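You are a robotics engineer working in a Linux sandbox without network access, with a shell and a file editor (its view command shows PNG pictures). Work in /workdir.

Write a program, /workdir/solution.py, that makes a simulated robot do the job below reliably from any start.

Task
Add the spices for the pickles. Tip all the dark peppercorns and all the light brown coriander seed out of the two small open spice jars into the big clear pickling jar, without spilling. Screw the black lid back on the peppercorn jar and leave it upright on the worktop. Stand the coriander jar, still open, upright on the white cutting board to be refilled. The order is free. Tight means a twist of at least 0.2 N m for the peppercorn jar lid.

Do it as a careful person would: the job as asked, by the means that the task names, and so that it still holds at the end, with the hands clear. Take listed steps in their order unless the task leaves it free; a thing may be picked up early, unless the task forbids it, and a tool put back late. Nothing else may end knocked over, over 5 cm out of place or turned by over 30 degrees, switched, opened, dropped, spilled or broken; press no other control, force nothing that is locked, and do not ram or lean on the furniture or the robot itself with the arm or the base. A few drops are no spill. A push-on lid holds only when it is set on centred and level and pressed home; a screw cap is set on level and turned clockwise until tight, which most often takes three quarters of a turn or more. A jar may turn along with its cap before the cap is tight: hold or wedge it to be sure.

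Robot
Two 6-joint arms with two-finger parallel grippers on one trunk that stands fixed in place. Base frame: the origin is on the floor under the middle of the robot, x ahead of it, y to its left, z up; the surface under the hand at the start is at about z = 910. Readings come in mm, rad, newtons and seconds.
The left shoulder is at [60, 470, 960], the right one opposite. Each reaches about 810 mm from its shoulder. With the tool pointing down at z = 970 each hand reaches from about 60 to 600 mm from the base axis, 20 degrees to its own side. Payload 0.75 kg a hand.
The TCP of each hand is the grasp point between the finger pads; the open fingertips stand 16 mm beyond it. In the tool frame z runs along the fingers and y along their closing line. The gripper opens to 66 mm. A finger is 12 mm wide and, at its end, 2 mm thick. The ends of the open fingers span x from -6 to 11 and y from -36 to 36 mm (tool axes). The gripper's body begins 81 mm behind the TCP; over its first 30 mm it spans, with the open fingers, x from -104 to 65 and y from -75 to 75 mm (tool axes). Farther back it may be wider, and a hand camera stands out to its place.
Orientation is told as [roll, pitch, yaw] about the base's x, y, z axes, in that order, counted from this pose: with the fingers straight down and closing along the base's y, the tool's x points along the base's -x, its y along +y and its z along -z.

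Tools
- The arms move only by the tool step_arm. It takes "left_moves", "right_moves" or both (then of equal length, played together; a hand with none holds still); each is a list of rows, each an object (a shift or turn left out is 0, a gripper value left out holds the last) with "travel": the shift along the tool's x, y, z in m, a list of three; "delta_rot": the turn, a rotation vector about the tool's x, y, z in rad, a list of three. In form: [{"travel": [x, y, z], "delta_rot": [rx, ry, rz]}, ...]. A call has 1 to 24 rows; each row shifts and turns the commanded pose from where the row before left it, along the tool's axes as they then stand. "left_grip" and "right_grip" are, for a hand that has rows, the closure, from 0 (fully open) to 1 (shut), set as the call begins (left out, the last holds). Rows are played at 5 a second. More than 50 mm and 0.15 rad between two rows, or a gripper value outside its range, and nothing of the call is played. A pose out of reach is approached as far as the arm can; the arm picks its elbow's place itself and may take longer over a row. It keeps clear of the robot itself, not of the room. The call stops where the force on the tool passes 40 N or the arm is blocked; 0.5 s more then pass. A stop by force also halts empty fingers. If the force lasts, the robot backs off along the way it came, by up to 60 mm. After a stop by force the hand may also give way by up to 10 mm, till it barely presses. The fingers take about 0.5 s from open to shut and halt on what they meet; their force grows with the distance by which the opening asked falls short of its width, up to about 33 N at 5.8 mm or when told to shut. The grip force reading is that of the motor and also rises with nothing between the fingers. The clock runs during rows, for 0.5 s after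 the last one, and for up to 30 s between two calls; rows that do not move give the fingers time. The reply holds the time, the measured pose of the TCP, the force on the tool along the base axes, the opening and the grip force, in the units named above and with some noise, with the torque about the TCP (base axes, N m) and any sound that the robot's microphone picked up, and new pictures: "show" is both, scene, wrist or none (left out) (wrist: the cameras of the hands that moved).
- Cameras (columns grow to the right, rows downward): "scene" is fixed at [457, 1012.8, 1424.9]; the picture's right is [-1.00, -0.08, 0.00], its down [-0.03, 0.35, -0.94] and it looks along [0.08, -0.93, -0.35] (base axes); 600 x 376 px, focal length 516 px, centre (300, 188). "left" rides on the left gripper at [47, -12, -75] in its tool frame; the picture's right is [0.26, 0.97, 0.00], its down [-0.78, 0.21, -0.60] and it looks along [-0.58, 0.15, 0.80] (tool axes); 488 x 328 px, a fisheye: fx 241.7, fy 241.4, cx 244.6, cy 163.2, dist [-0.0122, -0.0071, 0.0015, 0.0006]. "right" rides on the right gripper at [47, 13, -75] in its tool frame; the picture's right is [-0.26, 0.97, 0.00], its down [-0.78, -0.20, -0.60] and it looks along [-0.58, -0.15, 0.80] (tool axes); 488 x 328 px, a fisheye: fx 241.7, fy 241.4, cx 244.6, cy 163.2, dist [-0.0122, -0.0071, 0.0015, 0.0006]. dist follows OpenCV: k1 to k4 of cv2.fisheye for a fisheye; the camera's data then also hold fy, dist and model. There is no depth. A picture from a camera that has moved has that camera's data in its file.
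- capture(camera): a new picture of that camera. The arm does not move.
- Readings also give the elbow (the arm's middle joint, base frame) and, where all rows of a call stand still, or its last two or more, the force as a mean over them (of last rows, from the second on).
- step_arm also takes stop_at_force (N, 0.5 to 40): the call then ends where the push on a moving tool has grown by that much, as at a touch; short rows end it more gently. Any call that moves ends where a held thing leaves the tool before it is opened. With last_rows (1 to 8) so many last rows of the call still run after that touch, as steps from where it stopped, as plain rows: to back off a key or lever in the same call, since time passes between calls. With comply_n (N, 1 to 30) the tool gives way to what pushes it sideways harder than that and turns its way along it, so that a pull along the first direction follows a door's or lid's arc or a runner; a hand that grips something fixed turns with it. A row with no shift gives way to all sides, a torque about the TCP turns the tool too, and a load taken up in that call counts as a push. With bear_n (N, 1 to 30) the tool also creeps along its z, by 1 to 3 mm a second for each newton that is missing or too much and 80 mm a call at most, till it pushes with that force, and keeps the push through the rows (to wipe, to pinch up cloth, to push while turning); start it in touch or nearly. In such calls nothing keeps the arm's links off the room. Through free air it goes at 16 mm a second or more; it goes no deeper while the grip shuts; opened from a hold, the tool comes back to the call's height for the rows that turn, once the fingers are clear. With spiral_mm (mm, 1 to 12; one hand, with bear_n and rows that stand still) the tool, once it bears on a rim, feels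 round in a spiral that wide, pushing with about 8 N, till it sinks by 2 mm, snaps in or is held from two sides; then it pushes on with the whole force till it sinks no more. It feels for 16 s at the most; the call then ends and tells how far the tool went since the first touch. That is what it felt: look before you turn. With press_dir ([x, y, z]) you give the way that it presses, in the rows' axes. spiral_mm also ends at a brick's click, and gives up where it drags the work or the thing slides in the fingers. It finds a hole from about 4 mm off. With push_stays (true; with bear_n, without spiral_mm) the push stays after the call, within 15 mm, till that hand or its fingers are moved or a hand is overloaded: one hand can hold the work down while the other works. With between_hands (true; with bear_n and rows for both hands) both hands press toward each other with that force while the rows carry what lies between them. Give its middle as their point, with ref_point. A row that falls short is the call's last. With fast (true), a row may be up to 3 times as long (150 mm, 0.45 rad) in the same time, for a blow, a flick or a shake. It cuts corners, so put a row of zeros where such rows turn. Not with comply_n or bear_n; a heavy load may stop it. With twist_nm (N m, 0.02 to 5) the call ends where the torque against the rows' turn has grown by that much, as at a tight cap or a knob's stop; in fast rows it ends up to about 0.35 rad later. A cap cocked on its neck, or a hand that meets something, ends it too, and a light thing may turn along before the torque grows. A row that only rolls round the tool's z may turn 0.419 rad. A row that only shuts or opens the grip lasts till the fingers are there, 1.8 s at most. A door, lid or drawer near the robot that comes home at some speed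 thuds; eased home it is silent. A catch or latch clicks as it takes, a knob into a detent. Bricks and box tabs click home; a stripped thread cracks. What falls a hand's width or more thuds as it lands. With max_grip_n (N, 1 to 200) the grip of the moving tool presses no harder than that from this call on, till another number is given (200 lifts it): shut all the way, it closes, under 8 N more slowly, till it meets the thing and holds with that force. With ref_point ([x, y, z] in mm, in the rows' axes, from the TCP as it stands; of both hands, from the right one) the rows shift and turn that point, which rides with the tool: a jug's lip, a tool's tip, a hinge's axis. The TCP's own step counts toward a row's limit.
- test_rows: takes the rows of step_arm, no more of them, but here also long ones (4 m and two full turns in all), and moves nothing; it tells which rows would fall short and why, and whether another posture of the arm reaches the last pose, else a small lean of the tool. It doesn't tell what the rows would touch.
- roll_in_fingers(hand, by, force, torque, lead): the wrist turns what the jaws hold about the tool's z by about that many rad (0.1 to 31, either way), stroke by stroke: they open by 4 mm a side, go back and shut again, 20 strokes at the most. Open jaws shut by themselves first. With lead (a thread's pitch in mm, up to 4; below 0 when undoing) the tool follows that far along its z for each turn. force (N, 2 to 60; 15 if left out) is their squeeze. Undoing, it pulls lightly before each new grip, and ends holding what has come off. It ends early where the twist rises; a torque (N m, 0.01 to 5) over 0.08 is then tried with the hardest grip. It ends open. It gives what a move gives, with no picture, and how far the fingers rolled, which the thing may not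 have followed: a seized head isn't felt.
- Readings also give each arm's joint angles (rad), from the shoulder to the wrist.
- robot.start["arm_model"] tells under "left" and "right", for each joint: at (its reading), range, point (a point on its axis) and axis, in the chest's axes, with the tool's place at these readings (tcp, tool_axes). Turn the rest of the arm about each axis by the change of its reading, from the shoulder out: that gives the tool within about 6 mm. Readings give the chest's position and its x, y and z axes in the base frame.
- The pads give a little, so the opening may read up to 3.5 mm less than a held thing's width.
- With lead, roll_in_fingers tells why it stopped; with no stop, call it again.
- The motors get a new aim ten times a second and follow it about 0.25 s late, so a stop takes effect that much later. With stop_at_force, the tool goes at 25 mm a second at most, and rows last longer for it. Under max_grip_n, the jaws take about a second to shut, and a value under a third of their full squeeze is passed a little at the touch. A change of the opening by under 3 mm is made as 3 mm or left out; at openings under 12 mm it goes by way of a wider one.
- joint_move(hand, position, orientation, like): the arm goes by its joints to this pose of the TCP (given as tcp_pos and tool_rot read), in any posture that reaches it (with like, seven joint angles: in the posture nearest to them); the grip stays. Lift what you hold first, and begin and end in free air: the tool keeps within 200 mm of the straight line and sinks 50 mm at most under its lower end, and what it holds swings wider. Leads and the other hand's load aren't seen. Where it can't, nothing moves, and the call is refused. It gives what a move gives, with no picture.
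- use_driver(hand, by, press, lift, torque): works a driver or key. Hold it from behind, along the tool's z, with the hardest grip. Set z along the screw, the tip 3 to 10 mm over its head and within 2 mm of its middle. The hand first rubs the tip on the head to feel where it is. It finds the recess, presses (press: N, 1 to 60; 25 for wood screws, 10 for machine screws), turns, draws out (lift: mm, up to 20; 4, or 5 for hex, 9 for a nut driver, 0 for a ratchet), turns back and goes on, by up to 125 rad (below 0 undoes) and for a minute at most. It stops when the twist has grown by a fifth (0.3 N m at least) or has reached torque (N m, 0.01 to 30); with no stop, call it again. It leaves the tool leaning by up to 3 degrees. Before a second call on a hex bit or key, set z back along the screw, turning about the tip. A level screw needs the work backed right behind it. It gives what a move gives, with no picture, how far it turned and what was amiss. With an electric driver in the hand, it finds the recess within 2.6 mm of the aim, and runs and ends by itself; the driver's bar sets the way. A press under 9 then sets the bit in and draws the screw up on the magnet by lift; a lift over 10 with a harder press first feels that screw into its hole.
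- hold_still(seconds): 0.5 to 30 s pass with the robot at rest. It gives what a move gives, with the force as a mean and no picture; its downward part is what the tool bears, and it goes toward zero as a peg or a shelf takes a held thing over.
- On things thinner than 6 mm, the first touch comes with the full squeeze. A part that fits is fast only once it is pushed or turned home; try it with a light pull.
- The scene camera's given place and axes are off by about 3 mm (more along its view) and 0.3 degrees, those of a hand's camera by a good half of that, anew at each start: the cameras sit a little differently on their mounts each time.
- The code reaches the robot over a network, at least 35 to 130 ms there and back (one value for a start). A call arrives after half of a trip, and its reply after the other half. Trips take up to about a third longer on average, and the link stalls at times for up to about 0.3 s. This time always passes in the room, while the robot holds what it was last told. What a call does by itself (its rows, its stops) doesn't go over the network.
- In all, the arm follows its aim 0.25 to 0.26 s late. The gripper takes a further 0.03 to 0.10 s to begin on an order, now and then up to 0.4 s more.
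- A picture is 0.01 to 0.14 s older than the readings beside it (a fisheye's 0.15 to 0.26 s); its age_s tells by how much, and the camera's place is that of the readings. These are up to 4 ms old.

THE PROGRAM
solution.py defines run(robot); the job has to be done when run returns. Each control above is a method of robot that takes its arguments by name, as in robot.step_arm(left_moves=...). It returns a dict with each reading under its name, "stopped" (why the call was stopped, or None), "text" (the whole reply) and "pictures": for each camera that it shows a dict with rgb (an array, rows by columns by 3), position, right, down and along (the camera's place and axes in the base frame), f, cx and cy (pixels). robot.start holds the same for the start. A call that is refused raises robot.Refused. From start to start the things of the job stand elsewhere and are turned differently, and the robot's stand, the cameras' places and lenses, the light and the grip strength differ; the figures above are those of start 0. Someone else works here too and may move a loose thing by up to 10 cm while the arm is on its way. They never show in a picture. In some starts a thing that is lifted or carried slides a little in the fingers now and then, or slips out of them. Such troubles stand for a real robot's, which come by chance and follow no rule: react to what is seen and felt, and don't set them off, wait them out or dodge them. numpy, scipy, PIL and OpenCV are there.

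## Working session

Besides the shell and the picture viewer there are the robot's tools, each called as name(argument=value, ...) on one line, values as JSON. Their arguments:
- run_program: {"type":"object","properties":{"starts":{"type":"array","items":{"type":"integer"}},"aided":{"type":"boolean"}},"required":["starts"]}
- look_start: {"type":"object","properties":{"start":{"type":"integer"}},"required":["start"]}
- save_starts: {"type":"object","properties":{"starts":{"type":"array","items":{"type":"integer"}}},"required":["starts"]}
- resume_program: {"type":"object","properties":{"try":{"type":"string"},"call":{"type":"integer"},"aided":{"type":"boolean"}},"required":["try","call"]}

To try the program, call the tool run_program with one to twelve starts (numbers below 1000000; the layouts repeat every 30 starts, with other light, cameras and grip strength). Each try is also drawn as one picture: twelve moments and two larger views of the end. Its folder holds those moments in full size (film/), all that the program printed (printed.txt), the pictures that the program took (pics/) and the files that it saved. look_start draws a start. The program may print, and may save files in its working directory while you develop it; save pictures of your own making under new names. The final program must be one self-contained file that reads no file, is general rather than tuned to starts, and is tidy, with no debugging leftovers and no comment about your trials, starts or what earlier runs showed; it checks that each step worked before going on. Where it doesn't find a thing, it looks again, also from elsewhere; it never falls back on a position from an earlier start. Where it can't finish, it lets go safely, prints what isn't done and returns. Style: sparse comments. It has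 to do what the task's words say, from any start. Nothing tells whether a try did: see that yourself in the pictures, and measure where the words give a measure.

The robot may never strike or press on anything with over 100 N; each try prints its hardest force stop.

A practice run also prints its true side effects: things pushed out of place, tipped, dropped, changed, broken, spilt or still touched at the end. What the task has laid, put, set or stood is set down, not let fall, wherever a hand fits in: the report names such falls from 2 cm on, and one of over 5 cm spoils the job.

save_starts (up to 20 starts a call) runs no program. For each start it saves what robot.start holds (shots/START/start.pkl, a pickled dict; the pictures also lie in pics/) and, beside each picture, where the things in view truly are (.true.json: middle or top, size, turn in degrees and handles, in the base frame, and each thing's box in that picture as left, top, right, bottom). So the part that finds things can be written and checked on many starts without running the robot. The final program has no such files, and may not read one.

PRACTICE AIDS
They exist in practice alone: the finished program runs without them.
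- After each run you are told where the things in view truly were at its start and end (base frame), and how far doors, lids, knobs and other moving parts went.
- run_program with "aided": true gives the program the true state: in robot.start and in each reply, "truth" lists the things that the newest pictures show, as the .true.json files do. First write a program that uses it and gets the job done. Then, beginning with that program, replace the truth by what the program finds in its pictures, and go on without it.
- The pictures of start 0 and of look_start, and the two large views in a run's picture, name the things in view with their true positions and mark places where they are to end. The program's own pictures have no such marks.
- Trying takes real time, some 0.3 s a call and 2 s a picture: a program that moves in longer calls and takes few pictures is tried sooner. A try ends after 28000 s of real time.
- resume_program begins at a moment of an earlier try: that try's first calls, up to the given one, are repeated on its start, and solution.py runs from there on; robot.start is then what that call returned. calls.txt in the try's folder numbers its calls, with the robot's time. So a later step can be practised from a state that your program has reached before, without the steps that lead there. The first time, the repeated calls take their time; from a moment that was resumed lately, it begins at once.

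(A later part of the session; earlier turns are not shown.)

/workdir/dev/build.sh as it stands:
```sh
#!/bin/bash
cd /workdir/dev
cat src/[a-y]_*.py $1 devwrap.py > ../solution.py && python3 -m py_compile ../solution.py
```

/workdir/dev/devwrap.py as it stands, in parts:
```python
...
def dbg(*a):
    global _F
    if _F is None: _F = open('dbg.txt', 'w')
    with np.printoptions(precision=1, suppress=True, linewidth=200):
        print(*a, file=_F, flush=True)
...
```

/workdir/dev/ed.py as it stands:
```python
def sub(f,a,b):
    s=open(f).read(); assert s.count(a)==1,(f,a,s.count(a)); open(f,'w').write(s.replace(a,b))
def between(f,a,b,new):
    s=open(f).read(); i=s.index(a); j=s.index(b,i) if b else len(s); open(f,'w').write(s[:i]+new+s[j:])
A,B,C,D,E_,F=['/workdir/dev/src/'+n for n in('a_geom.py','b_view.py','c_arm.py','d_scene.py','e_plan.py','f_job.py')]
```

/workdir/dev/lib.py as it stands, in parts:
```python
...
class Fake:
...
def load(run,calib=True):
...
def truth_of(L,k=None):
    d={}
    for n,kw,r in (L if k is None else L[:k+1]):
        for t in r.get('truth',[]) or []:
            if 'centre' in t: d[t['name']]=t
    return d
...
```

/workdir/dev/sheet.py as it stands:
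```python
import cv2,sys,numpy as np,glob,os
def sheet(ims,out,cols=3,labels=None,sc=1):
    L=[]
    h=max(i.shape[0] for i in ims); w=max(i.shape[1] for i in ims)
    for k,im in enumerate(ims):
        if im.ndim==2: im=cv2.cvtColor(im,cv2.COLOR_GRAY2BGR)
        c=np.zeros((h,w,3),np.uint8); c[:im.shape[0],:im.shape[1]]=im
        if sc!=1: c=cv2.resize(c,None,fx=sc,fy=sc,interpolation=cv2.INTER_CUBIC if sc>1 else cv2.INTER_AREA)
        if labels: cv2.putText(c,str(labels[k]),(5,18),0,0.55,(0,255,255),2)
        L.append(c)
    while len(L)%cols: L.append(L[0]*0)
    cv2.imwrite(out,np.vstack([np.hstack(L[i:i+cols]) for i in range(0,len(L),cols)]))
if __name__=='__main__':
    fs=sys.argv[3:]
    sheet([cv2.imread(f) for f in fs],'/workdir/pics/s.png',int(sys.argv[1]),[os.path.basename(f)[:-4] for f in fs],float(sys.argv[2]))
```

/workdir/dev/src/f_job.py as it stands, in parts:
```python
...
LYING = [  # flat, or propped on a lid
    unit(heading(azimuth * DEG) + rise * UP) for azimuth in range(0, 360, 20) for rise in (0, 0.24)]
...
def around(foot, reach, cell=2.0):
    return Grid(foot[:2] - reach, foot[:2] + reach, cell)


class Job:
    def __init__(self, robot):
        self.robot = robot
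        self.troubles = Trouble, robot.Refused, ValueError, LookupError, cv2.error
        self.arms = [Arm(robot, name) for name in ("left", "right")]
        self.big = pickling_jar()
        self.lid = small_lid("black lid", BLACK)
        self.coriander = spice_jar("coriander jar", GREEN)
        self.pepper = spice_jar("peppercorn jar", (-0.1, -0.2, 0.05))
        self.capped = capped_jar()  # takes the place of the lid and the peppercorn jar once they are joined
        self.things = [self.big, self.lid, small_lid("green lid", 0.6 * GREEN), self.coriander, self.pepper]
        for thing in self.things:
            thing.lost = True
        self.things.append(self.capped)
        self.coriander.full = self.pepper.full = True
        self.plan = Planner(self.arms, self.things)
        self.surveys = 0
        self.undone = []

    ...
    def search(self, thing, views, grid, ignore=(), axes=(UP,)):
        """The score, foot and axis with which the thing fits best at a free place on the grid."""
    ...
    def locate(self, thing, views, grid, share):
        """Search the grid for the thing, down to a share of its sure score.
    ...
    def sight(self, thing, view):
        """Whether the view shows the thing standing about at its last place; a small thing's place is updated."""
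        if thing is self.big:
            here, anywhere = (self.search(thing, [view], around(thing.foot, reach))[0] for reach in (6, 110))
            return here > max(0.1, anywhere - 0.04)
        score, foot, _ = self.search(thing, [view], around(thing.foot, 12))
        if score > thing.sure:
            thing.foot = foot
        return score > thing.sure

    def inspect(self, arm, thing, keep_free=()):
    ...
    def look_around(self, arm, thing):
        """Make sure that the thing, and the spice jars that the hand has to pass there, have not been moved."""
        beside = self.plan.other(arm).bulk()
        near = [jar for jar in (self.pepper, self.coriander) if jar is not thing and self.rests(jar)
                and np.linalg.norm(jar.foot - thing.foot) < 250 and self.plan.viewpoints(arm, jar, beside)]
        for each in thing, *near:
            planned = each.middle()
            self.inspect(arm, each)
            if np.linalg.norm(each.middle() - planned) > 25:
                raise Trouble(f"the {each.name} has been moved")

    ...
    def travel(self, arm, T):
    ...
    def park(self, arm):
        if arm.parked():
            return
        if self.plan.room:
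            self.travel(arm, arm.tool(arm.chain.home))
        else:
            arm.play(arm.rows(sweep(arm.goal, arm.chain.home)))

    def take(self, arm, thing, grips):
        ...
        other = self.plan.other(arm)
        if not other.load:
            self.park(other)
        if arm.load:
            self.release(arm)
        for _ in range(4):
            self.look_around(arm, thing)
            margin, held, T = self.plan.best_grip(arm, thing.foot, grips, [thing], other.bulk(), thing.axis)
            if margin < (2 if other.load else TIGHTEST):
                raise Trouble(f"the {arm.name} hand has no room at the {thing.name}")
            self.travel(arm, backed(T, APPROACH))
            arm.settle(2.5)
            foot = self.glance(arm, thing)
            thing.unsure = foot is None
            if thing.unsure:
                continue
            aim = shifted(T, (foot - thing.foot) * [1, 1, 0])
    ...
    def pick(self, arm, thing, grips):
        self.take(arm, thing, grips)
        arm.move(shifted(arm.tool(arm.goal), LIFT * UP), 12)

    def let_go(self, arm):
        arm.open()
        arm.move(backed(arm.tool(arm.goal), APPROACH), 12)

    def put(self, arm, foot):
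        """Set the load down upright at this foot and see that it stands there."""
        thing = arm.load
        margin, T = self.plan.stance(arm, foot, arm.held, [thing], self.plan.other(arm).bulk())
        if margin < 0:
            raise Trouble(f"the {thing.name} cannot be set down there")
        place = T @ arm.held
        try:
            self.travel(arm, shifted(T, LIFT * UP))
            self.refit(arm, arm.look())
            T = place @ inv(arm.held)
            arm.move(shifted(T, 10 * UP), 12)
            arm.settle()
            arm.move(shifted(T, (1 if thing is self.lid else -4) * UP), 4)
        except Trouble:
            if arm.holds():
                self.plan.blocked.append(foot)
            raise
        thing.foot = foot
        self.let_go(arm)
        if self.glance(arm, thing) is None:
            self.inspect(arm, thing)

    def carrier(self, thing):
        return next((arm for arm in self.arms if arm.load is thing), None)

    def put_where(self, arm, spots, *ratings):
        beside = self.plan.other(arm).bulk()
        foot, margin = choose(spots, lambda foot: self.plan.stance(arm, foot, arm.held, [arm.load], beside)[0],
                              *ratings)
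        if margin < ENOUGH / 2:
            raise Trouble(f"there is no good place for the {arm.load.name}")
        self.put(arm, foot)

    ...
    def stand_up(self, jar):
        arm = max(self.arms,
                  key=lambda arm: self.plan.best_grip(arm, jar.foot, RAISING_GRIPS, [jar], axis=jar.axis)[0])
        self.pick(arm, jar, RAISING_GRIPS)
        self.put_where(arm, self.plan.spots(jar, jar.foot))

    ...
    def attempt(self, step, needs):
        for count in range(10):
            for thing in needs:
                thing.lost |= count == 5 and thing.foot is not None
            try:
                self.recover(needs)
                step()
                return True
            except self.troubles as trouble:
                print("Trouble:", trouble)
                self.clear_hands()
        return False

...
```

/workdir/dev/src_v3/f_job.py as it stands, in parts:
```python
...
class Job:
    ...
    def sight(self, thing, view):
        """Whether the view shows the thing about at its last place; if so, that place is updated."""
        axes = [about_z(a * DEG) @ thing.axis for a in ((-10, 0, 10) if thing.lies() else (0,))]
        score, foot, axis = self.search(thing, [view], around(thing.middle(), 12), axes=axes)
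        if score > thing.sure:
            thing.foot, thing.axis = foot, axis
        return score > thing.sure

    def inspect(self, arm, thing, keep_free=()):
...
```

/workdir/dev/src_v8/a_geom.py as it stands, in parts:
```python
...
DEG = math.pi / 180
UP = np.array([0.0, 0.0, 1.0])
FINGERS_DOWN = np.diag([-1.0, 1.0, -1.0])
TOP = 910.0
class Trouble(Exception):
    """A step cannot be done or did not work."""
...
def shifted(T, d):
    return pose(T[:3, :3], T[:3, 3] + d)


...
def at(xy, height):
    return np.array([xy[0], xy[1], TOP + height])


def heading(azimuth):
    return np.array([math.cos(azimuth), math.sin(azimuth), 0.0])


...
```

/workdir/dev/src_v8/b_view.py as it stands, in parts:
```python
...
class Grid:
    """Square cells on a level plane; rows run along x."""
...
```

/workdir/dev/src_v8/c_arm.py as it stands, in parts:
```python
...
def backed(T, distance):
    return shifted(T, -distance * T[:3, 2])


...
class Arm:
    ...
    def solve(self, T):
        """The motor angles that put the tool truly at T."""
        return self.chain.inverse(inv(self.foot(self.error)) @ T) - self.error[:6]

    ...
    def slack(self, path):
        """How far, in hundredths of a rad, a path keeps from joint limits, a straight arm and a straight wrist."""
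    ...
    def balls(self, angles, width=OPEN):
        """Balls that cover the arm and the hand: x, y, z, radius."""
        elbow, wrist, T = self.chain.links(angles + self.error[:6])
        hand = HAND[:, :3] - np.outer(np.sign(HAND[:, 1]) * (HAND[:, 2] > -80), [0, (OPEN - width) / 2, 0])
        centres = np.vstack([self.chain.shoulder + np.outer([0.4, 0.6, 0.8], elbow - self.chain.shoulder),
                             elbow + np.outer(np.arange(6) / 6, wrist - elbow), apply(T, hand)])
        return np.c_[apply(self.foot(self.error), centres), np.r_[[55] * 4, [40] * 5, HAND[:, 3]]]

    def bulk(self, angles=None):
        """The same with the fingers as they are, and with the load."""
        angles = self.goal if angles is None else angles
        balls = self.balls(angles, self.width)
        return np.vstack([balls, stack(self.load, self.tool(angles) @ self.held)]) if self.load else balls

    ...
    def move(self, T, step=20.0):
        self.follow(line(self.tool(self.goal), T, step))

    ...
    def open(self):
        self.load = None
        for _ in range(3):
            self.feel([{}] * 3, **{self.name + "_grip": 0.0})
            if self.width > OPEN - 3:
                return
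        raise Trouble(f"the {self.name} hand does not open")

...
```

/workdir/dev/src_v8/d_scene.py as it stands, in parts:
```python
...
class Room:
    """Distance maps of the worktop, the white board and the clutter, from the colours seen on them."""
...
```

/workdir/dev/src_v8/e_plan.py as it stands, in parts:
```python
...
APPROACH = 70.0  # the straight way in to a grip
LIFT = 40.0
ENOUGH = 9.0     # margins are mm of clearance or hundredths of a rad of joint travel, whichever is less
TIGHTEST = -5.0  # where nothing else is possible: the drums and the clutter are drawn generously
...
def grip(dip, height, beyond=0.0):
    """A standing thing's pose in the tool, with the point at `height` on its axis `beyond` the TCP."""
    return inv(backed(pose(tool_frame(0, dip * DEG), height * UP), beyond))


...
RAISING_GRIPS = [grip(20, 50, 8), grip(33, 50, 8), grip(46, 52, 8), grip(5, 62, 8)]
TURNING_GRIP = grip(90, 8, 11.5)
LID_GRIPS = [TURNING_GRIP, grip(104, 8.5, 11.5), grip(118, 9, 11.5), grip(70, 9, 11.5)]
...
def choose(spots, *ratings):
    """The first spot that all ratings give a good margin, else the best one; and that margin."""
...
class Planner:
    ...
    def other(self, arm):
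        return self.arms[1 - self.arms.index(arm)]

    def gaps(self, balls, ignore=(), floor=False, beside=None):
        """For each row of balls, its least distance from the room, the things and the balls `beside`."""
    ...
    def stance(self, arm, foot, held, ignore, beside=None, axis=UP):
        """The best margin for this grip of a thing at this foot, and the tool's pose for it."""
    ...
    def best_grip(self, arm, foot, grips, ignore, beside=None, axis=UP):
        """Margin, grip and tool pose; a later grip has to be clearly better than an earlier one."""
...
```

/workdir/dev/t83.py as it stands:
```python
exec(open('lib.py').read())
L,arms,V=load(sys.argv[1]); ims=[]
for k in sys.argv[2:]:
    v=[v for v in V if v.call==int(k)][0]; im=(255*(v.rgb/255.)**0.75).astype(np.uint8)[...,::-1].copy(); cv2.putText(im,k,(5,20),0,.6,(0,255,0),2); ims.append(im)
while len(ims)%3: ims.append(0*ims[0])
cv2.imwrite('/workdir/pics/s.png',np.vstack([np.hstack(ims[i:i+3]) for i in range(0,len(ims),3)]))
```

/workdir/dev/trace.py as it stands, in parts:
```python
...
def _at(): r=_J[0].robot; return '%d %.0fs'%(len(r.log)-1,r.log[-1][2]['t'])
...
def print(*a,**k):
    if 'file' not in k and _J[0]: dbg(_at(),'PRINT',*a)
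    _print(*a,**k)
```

```bash
cd /workdir/dev; export OMP_NUM_THREADS=1; cat > t103.py <<'E'
exec(open('lib.py').read())
for run,name,k in (('036_start293','coriander jar',217),('037_start339','peppercorn jar',259)):
    L,arms,V=load(run); J=Job(Fake(L[0][2])); J.arms[:]=arms; J.plan.room=Room(V[:18],L[0][1]['specks'])
    for th in J.things[:5]: J.locate(th,V[:18],Grid((200,-680),(760,560),4.0),0.55)
    th=J.coriander if name[0]=='c' else J.pepper
    if th is J.pepper: th.full=False; J.coriander.foot=None; J.lid.foot=at((302,177),0)
    vs=[v for v in V if v.call<=k][-3:]; t=truth_of(L,k)[name]
    s,f,a=J.search(th,vs,around(at(t['centre'],0),40,3.),axes=LYING)
    th.foot,th.axis=f,a
    print(run,s,f,a,t['centre'],J.big.foot)
    for arm in arms:
        for g in RAISING_GRIPS:
            m,T=J.plan.stance(arm,f,g,[th],axis=a)
            P=[arm.solve(x) for x in (backed(T,APPROACH),T,shifted(T,LIFT*UP))]
            print(arm.name,'%.1f'%m,'slack %.0f'%arm.slack(P),'gaps',J.plan.gaps(np.array([arm.balls(p) for p in P]),[th]))
E
python t103.py
```

```text
036_start293 0.27714740500227353 [476.07  24.01 934.  ] [ 1.   -0.03  0.  ] [508.0, 30.0, 934.0] [508.4 164.4 910. ]
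left -35.0 slack -5 gaps [-63.06 -62.82 -59.31]
left -35.0 slack -5 gaps [-71.55 -76.73 -70.03]
left -42.6 slack -13 gaps [-77.71 -84.54 -70.37]
left -35.0 slack -5 gaps [-57.91 -55.17 -58.52]
right -35.0 slack -5 gaps [19.79 -1.55 13.36]
right -35.0 slack -5 gaps [-14.27  -5.39  -3.4 ]
right -35.0 slack -5 gaps [-29.06  -6.88  -4.94]
right -35.0 slack -5 gaps [26.43  9.92 18.76]
037_start339 0.294982087406018 [407.06 178.53 934.  ] [-0.85 -0.53  0.  ] [366.0, 155.0, 934.0] [410.5  40.4 910. ]
left -5.2 slack 66 gaps [ 4.55 -5.16 -5.16]
left -5.6 slack 78 gaps [ 7.7  -5.58 -5.58]
left -5.9 slack 77 gaps [13.82 -5.85 -5.85]
left -5.0 slack 65 gaps [ 5.43 -4.95 -4.95]
right -35.0 slack -5 gaps [-12.45 -32.11 -28.21]
right -31.0 slack -1 gaps [-19.47 -38.65 -38.65]
right -13.3 slack 2 gaps [ -0.83 -13.28 -13.28]
right -35.0 slack -5 gaps [-18.18 -26.12 -20.74]
```

```bash
cd /workdir/dev; export OMP_NUM_THREADS=1; python t83.py 036_start293 91 93 95 213 215 217; cat mode_fall.py mode_lie.py; grep -l "no room at" ../runs/0[23]*/printed.txt
```

```text
LIMIT=1150
def _lay(self,jar,rng):
    arm=self.carrier(jar); home=jar.foot.copy(); full=jar.full; jar.full=False; self.park(arm)
    for i,foot in enumerate(self.plan.spots(jar,home+np.r_[rng.normal(0,35,2),0])):
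        axis=heading(rng.uniform(0,6.3)); f=foot+24*UP-46*axis
        if self.plan.gaps(np.array([[[*(f+k*axis),26] for k in(10,46,85)]]),[jar])[0]<15: continue
        m,T=self.plan.stance(arm,f,arm.held,[jar],axis=axis)
        if m<5: continue
        m2,h,P=max((self.plan.best_grip(a,f,RAISING_GRIPS,[jar],axis=axis) for a in self.arms),key=lambda x:x[0])
        if abs(P[2,1])>.2 or i>150: break
    self.travel(arm,shifted(T,LIFT*UP)); arm.move(shifted(T,0*UP),8); self.let_go(arm)
    jar.full=full; jar.foot,jar.axis=f,axis; self.park(arm)
    dbg(_at(),'LAID',jar.name,foot,'heading %.0f'%(math.atan2(axis[1],axis[0])/DEG),'full',full,'lean %.0f'%(math.asin(P[2,1])/DEG),'grip',[h is x for x in RAISING_GRIPS].index(True),'m %.0f'%m2)
    jar.foot,jar.axis,jar.unsure=foot+np.r_[rng.normal(0,25,2),0],UP,True
    raise Trouble('TEST laid')
_S={}
def _hook(name,when):
    f=getattr(Job,name)
    def g(s,*a):
        if s not in _S:
            r=np.random.default_rng(int(s.pepper.foot[0]*10)); _S[s]=[r,r.choice(['coriander','pepper']),r.choice(['full','empty'])]
        r,which,state=_S[s]; jar=getattr(s,which)
        if state==when and s.carrier(jar):
            _S[s][2]='done'; _lay(s,jar,r)
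        return f(s,*a)
    setattr(Job,name,g)
_hook('pour','full'); _hook('cap','empty'); _hook('stand_on_board','empty')


LIMIT=800
def _lay(self,jar,rng):
    arm=self.carrier(jar); home=jar.foot.copy(); full=jar.full; jar.full=False; self.park(arm)
    for foot in self.plan.spots(jar,home+np.r_[rng.normal(0,35,2),0])[::3]:
        axis=heading(rng.uniform(0,6.3)); f=foot+24*UP-46*axis
        if self.plan.gaps(np.array([[[*(f+k*axis),26] for k in(10,46,85)]]),[jar])[0]<15: continue
        m,T=self.plan.stance(arm,f,arm.held,[jar],axis=axis)
        if m>8: break
    self.travel(arm,shifted(T,LIFT*UP)); arm.move(shifted(T,-2*UP),8); self.let_go(arm)
    jar.full=full; jar.foot,jar.axis=f,axis; self.park(arm)
    dbg(_at(),'LAID',jar.name,foot,'heading %.0f'%(math.atan2(axis[1],axis[0])/DEG),'full',full); jar.true=f,axis
    jar.foot,jar.axis,jar.unsure=foot+np.r_[rng.normal(0,45,2),0],UP,True
def _do(self):
    self.survey(); rng=np.random.default_rng(int(self.pepper.foot[0]*10)); k=rng.integers(2)
    for n,jar in enumerate((self.coriander,self.pepper)):
        def get():
            if n==k: self.empty(jar)
            else: self.fetch(min(self.arms,key=lambda a:a.distance(jar.foot)),jar)
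        self.attempt(get,[jar,self.big]); _lay(self,jar,rng)
    self.attempt(lambda:None,[self.coriander,self.pepper])
    self.clear_hands(); return []
Job.do=_do
../runs/020_start1/printed.txt
../runs/020_start4/printed.txt
../runs/022_start23/printed.txt
../runs/022_start5/printed.txt
../runs/024_start12/printed.txt
../runs/024_start18/printed.txt
../runs/024_start3/printed.txt
../runs/028_start143/printed.txt
../runs/029_start153/printed.txt
../runs/031_start199/printed.txt
../runs/036_start293/printed.txt
../runs/037_start339/printed.txt
```

View /workdir/pics/s.png

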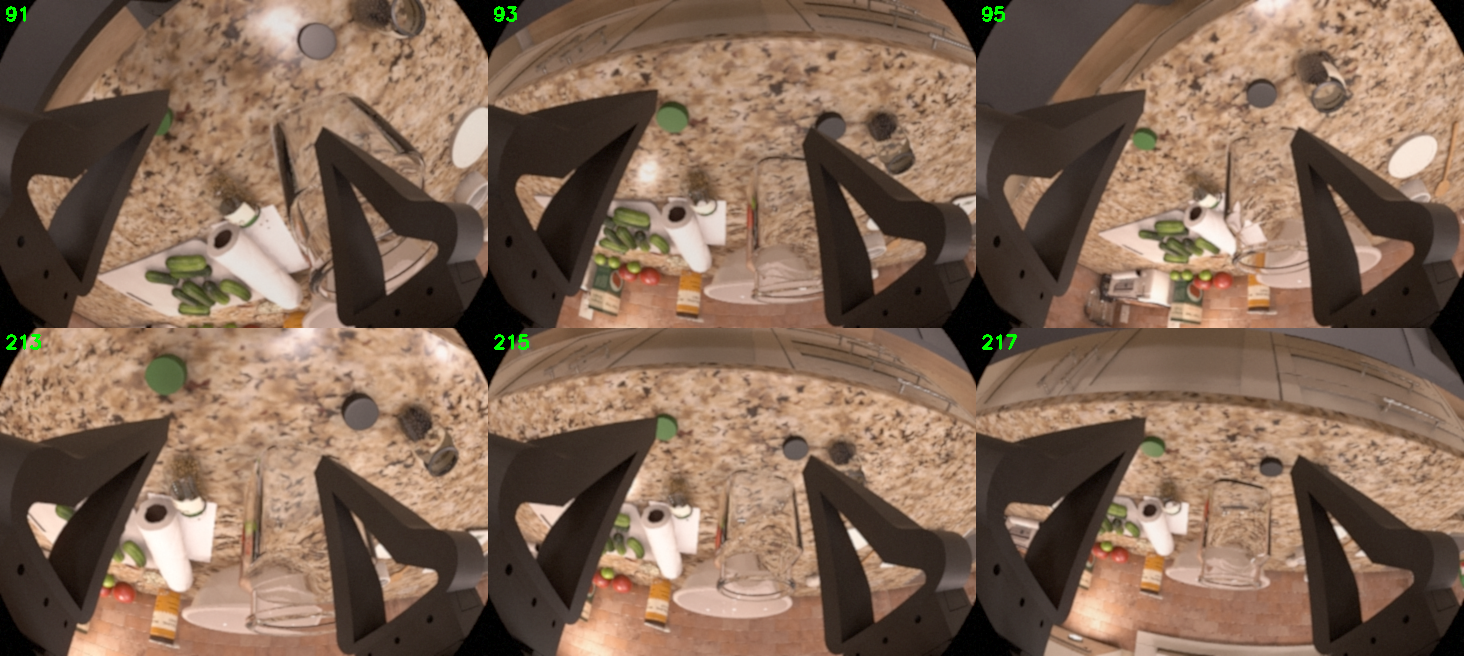

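```bash
cd /workdir/dev; export OMP_NUM_THREADS=1; cp -r src src_v9; python - <<'E'
from ed import *
sub(E_,'''TURNING_GRIP = grip(90''','''REACHING_GRIPS = [grip(-10, 50, 8), grip(-22, 48, 8), grip(-34, 46, 8)]  # a jar held so can only be laid down
TURNING_GRIP = grip(90''')
sub(F,'''    def put(self, arm, foot):
        """Set the load down upright at this foot and see that it stands there."""
        thing = arm.load
        margin, T = self.plan.stance(arm, foot, arm.held, [thing], self.plan.other(arm).bulk())
''','''    def put(self, arm, foot, axis):
        """Set the load down with this foot and axis, and see that it stays there."""
        thing = arm.load
        margin, T = self.plan.stance(arm, foot, arm.held, [thing], self.plan.other(arm).bulk(), axis)
''')
sub(F,'''        thing.foot = foot
        self.let_go(arm)
''','''        thing.foot, thing.axis = foot, axis
        self.let_go(arm)
''')
sub(F,'''        beside = self.plan.other(arm).bulk()
        foot, margin = choose(spots, lambda foot: self.plan.stance(arm, foot, arm.held, [arm.load], beside)[0],
                              *ratings)
        if margin < ENOUGH / 2:
            raise Trouble(f"there is no good place for the {arm.load.name}")
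        self.put(arm, foot)
''','''        thing, beside, axis = arm.load, self.plan.other(arm).bulk(), UP
        if arm.held[2, 2] > 0:
            axis = AHEAD
            spots = [spot + thing.radius * UP - thing.height / 2 * axis for spot in spots]
        foot, margin = choose(spots, lambda foot: self.plan.stance(arm, foot, arm.held, [thing], beside, axis)[0],
                              *ratings)
        if margin < ENOUGH / 2:
            raise Trouble(f"there is no good place for the {thing.name}")
        self.put(arm, foot, axis)
''')
sub(F,'''        arm = max(self.arms,
                  key=lambda arm: self.plan.best_grip(arm, jar.foot, RAISING_GRIPS, [jar], axis=jar.axis)[0])
        self.pick(arm, jar, RAISING_GRIPS)
''','''        """Raise a fallen jar; where there is no room for that, it is first laid down nearer."""
        def margin(arm, grips, foot=jar.foot, axis=jar.axis):
            return self.plan.best_grip(arm, foot, grips, [jar], axis=axis)[0]

        arm, reacher = (max(self.arms, key=lambda arm: margin(arm, grips)) for grips in (RAISING_GRIPS, REACHING_GRIPS))
        if margin(arm, RAISING_GRIPS) < min(0, margin(reacher, REACHING_GRIPS) - 5):
            arm = reacher
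            self.pick(arm, jar, REACHING_GRIPS)
            self.put_where(arm, self.plan.spots(jar, at((350, 120 * arm.side), 0)),
                           lambda foot: margin(arm, RAISING_GRIPS, foot, AHEAD))
        self.pick(arm, jar, RAISING_GRIPS)
''')
sub(A,'''UP = np.array([0.0, 0.0, 1.0])
''','''AHEAD, _, UP = np.eye(3)
''')
sub(F,'''            if margin < (2 if other.load else TIGHTEST):''','''            if margin < (2 if other.load else TIGHTEST - self.failures):''')
sub(F,'''        self.surveys = 0
''','''        self.surveys = self.failures = 0
''')
sub(F,'''        for count in range(10):
            for thing in needs:
                thing.lost |= count == 5 and thing.foot is not None
''','''        for count in range(10):
            self.failures = count
            for thing in needs:
                thing.lost |= count == 5 and thing.foot is not None
''')
E
grep -n "self.put(" src/*.py; grep -n "put" trace.py; sed -i 's/for g in RAISING_GRIPS:/for g in RAISING_GRIPS+REACHING_GRIPS:/' t103.py; cat >> t103.py <<'E'
        arm.load,arm.held=th,REACHING_GRIPS[1]
        sp=[s+24*UP-46*AHEAD for s in J.plan.spots(th,at((350,120*arm.side),0))]
        print(choose(sp,lambda f:J.plan.stance(arm,f,arm.held,[th],None,AHEAD)[0],lambda f:J.plan.best_grip(arm,f,RAISING_GRIPS,[th],axis=AHEAD)[0])); arm.load=None
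E
python t103.py; awk 'length>120' src/*.py
```

```text
src/f_job.py:313:        self.put(arm, foot, axis)
31:for n in('inspect','take','put','pour','seat','screw','park','cap','empty','survey','stand_on_board','release'): _wrap(Job,n,pre=True)
036_start293 0.27714740500227353 [476.07  24.01 934.  ] [ 1.   -0.03  0.  ] [508.0, 30.0, 934.0] [508.4 164.4 910. ]
left -35.0 slack -5 gaps [-63.06 -62.82 -59.31]
left -35.0 slack -5 gaps [-71.55 -76.73 -70.03]
left -42.6 slack -13 gaps [-77.71 -84.54 -70.37]
left -35.0 slack -5 gaps [-57.91 -55.17 -58.52]
left -35.0 slack -5 gaps [-29.2  -29.51 -33.01]
left -30.5 slack 16 gaps [-30.54 -23.38 -23.38]
left -7.4 slack 25 gaps [-3.58 -7.4  -7.4 ]
(array([410., 360., 934.]), np.float64(18.029530656426097))
right -35.0 slack -5 gaps [19.79 -1.55 13.36]
right -35.0 slack -5 gaps [-14.27  -5.39  -3.4 ]
right -35.0 slack -5 gaps [-29.06  -6.88  -4.94]
right -35.0 slack -5 gaps [26.43  9.92 18.76]
right -35.0 slack -5 gaps [19.76  0.79 12.15]
right -35.0 slack -5 gaps [13.17 -7.32  5.52]
right 0.1 slack 23 gaps [29.33  0.09  0.09]
(array([ 298., -120.,  934.]), 30.0)
037_start339 0.294982087406018 [407.06 178.53 934.  ] [-0.85 -0.53  0.  ] [366.0, 155.0, 934.0] [410.5  40.4 910. ]
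left -5.2 slack 66 gaps [ 4.55 -5.16 -5.16]
left -5.6 slack 78 gaps [ 7.7  -5.58 -5.58]
left -5.9 slack 77 gaps [13.82 -5.85 -5.85]
left -5.0 slack 65 gaps [ 5.43 -4.95 -4.95]
left -3.7 slack 73 gaps [12.61 -3.74 -3.74]
left -2.8 slack 69 gaps [22.29 -2.81 -2.81]
left -1.8 slack 58 gaps [33.76 -1.82 -1.82]
(array([346., 200., 934.]), np.float64(19.80227885557011))
right -35.0 slack -5 gaps [-12.45 -32.11 -28.21]
right -31.0 slack -1 gaps [-19.47 -38.65 -38.65]
right -13.3 slack 2 gaps [ -0.83 -13.28 -13.28]
right -35.0 slack -5 gaps [-18.18 -26.12 -20.74]
right -35.0 slack -5 gaps [-33.16 -33.31 -31.14]
right -35.0 slack -5 gaps [-29.8  -34.93 -25.74]
right -35.0 slack -5 gaps [-49.75 -72.51 -50.71]
(array([ 298., -120.,  934.]), np.float64(18.598171049734304))
```

```bash
cd /workdir/dev; export OMP_NUM_THREADS=1; python - <<'E'
from ed import *
sub(E_,'''REACHING_GRIPS = [grip(-10, 50, 8), grip(-22, 48, 8), grip(-34, 46, 8)]  # a jar held so can only be laid down''',
'''REACHING_GRIPS = [grip(-18, 48, 8), grip(-32, 46, 8), grip(-45, 44, 8)]  # a jar held so can only be laid down''')
E
cat > mode_reach.py <<'E'


LIMIT=1400
_S={}; _B=[]
def _lay(self,jar,rng):
    arm=self.carrier(jar); home=jar.foot.copy(); full=jar.full; jar.full=False; self.park(arm)
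    for i,foot in enumerate(self.plan.spots(jar,home+np.r_[rng.normal(0,35,2),0])):
        axis=heading(rng.uniform(-1.3,1.3) if i<120 else rng.uniform(0,6.3)); f=foot+24*UP-46*axis
        if foot[0]<340 or self.plan.gaps(np.array([[[*(f+k*axis),26] for k in(10,46,85)]]),[jar])[0]<15: continue
        m,T=self.plan.stance(arm,f,arm.held,[jar],axis=axis)
        if m>3: break
    self.travel(arm,shifted(T,LIFT*UP)); arm.move(shifted(T,0*UP),8); self.let_go(arm)
    jar.full=full; jar.foot,jar.axis=f,axis; self.park(arm)
    dbg(_at(),'LAID',jar.name,foot,'heading %.0f'%(math.atan2(axis[1],axis[0])/DEG),'full',full)
    jar.foot,jar.axis,jar.unsure=foot+np.r_[rng.normal(0,25,2),0],UP,True
    _B[:]=[f]
    raise Trouble('TEST laid')
_bg=Planner.best_grip
def _bg2(s,arm,foot,grips,*a,**k):
    r=_bg(s,arm,foot,grips,*a,**k)
    if _B and grips is RAISING_GRIPS and np.linalg.norm(foot-_B[0])<45: return (-35,)+r[1:]
    return r
Planner.best_grip=_bg2
_pw=Job.put_where
def _pw2(s,arm,*a):
    if _B: dbg(_at(),'REACH dip %.0f'%(-math.asin(arm.held[2,2])/DEG))
    _B[:]=[]; return _pw(s,arm,*a)
Job.put_where=_pw2
def _hook(name,when):
    f=getattr(Job,name)
    def g(s,*a):
        if s not in _S:
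            _B[:]=[]
            r=np.random.default_rng(int(s.pepper.foot[0]*10)); _S[s]=[r,r.choice(['coriander','pepper']),r.choice(['full','empty'])]
            if s.big.foot[1]>150 and s.big.foot[0]>490 and s.coriander.foot[1]<0 and abs(s.big.foot[0]-508)<12 and abs(s.big.foot[1]-168)<12: _S[s][2]='done'
        r,which,state=_S[s]; jar=getattr(s,which)
        if state==when and s.carrier(jar):
            _S[s][2]='done'; _lay(s,jar,r)
        return f(s,*a)
    setattr(Job,name,g)
_hook('pour','full'); _hook('cap','empty'); _hook('stand_on_board','empty')
E
./build.sh "trace.py mode_reach.py"; sed -n 1,45p trace.py | cut -c1-200; python t103.py | grep -v "^left -35\|^right -35"
```

```text
TRUE={'black lid':'peppercorn jar lid','green lid':'coriander jar lid','neck':'peppercorn jar','capped jar':'peppercorn jar'}
_J=[None]
def _truth(name):
    for n,k,r in _J[0].robot.log[::-1]:
        for t in r.get('truth',[]) or []:
            if t['name']==TRUE.get(name,name): return t
def _at(): r=_J[0].robot; return '%d %.0fs'%(len(r.log)-1,r.log[-1][2]['t'])
def _nm(a): return a.name if hasattr(a,'name') else (np.round(a[:3,3]) if getattr(a,'shape',0)==(4,4) else a if isinstance(a,(np.ndarray,float,int)) and np.size(a)<4 else '')
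def _wrap(cls,name,post=None,pre=False):
    f=getattr(cls,name)
    def g(s,*a,**k):
        if cls is Job: _J[0]=s
        if pre: dbg(_at(),'>',name,*[_nm(x) for x in a])
        b=getattr(a[0],'held',None) if a else None
        r=f(s,*a,**k)
        if post: post(s,a,k,r,b)
        return r
    setattr(cls,name,g)
def _search(s,a,k,r,b):
    t=_truth(a[0].name); dbg(_at(),'   search',a[0].name,len(a[1]),a[2].shape[0],'%.2f'%r[0],r[1],'LYING' if r[2][2]<.5 else '','err',(r[1]+a[0].height/2*r[2])[:2]-t['centre'][:2] if t else None,'tilt
def _refit(s,a,k,r,b):
    arm=a[0]; T=arm.tool(a[1].angles)@arm.held; t=_truth(arm.load.name); d=difference(arm.held,b)
    dbg(_at(),'   refit',arm.load.name,'%.2f'%arm.load.standing.score([a[1]],T[:3,3],T[:3,2],tinted=False)[0],'foot',d[:3],'%.1f'%(d[4]/DEG),'err',apply(T,arm.load.height/2*UP)-t['centre'],'tilt %.0f/
def _feel(s,a,k,r,b):
    if r or 'twist_nm' in k or 'bear_n' in k or s.reply.get('sound'): dbg(_at(),'   FEEL',s.name,k.get('spiral_mm',''),(s.reply['stopped'] or '')[:90],[l for l in s.reply['text'].split('\n') if l.star
def _settle(s,a,k,r,b):
    d=difference(s.tool(),s.tool(s.goal))
    dbg(_at(),'   settled',a[0] if a else 1.5,'%.1f'%np.linalg.norm(d[:3]),'%.1f'%(np.linalg.norm(d[3:])/DEG))
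for n in('inspect','take','put','pour','seat','screw','park','cap','empty','survey','stand_on_board','release'): _wrap(Job,n,pre=True)
_wrap(Job,'search',_search); _wrap(Job,'refit',_refit); _wrap(Arm,'feel',_feel); _wrap(Arm,'settle',_settle)
def _glance(s,a,k,r,b):
    t=_truth(a[1].name)
    dbg(_at(),'   glance',a[1].name,*(('REFUSED',) if r is None else (r-a[1].foot,'err',(r+a[1].height/2*a[1].axis)[:2]-t['centre'][:2])))
_wrap(Job,'glance',_glance); _wrap(Job,'stand_up',pre=True)
_pin=pinpoint
def pinpoint(view,foot,marks,spans,pull=0.):
    r=_pin(view,foot,marks,spans,pull); t=_truth('neck' if marks is NECK_RING else 'black lid')
    dbg(_at(),'   pin','ring' if marks is NECK_RING else 'top' if marks is LID_TOP else 'lid','%.2f'%r[1],r[0]-foot,'err',r[0][:2]-t['centre'][:2],'z %.0f t %s'%(t['centre'][2],t['tilt']))
    return r
_seeds=seeds_seen
def seeds_seen(a,v):
    r=_seeds(a,v); dbg(_at(),'   seeds %.2f'%r); return r
_print=print
036_start293 0.27714740500227353 [476.07  24.01 934.  ] [ 1.   -0.03  0.  ] [508.0, 30.0, 934.0] [508.4 164.4 910. ]
left -42.6 slack -13 gaps [-77.71 -84.54 -70.37]
left -8.6 slack 23 gaps [-4.11 -8.62 -8.62]
left -4.0 slack 31 gaps [ 5.94 -4.04 -4.04]
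(array([298., 392., 934.]), np.float64(21.140305429013146))
right 0.3 slack 21 gaps [28.87  0.31  0.31]
right -0.2 slack 32 gaps [33.16 -0.22 -0.22]
(array([ 298., -120.,  934.]), 30.0)
037_start339 0.294982087406018 [407.06 178.53 934.  ] [-0.85 -0.53  0.  ] [366.0, 155.0, 934.0] [410.5  40.4 910. ]
left -5.2 slack 66 gaps [ 4.55 -5.16 -5.16]
left -5.6 slack 78 gaps [ 7.7  -5.58 -5.58]
left -5.9 slack 77 gaps [13.82 -5.85 -5.85]
left -5.0 slack 65 gaps [ 5.43 -4.95 -4.95]
left -3.1 slack 71 gaps [19.08 -3.06 -3.06]
left -1.9 slack 59 gaps [32.04 -1.94 -1.94]
left -0.9 slack 50 gaps [41.67 -0.91 -0.91]
(array([346., 200., 934.]), np.float64(19.80227885557011))
right -31.0 slack -1 gaps [-19.47 -38.65 -38.65]
right -13.3 slack 2 gaps [ -0.83 -13.28 -13.28]
right -44.4 slack -14 gaps [-55.92 -75.06 -66.34]
(array([ 298., -120.,  934.]), np.float64(18.598171049734304))
```

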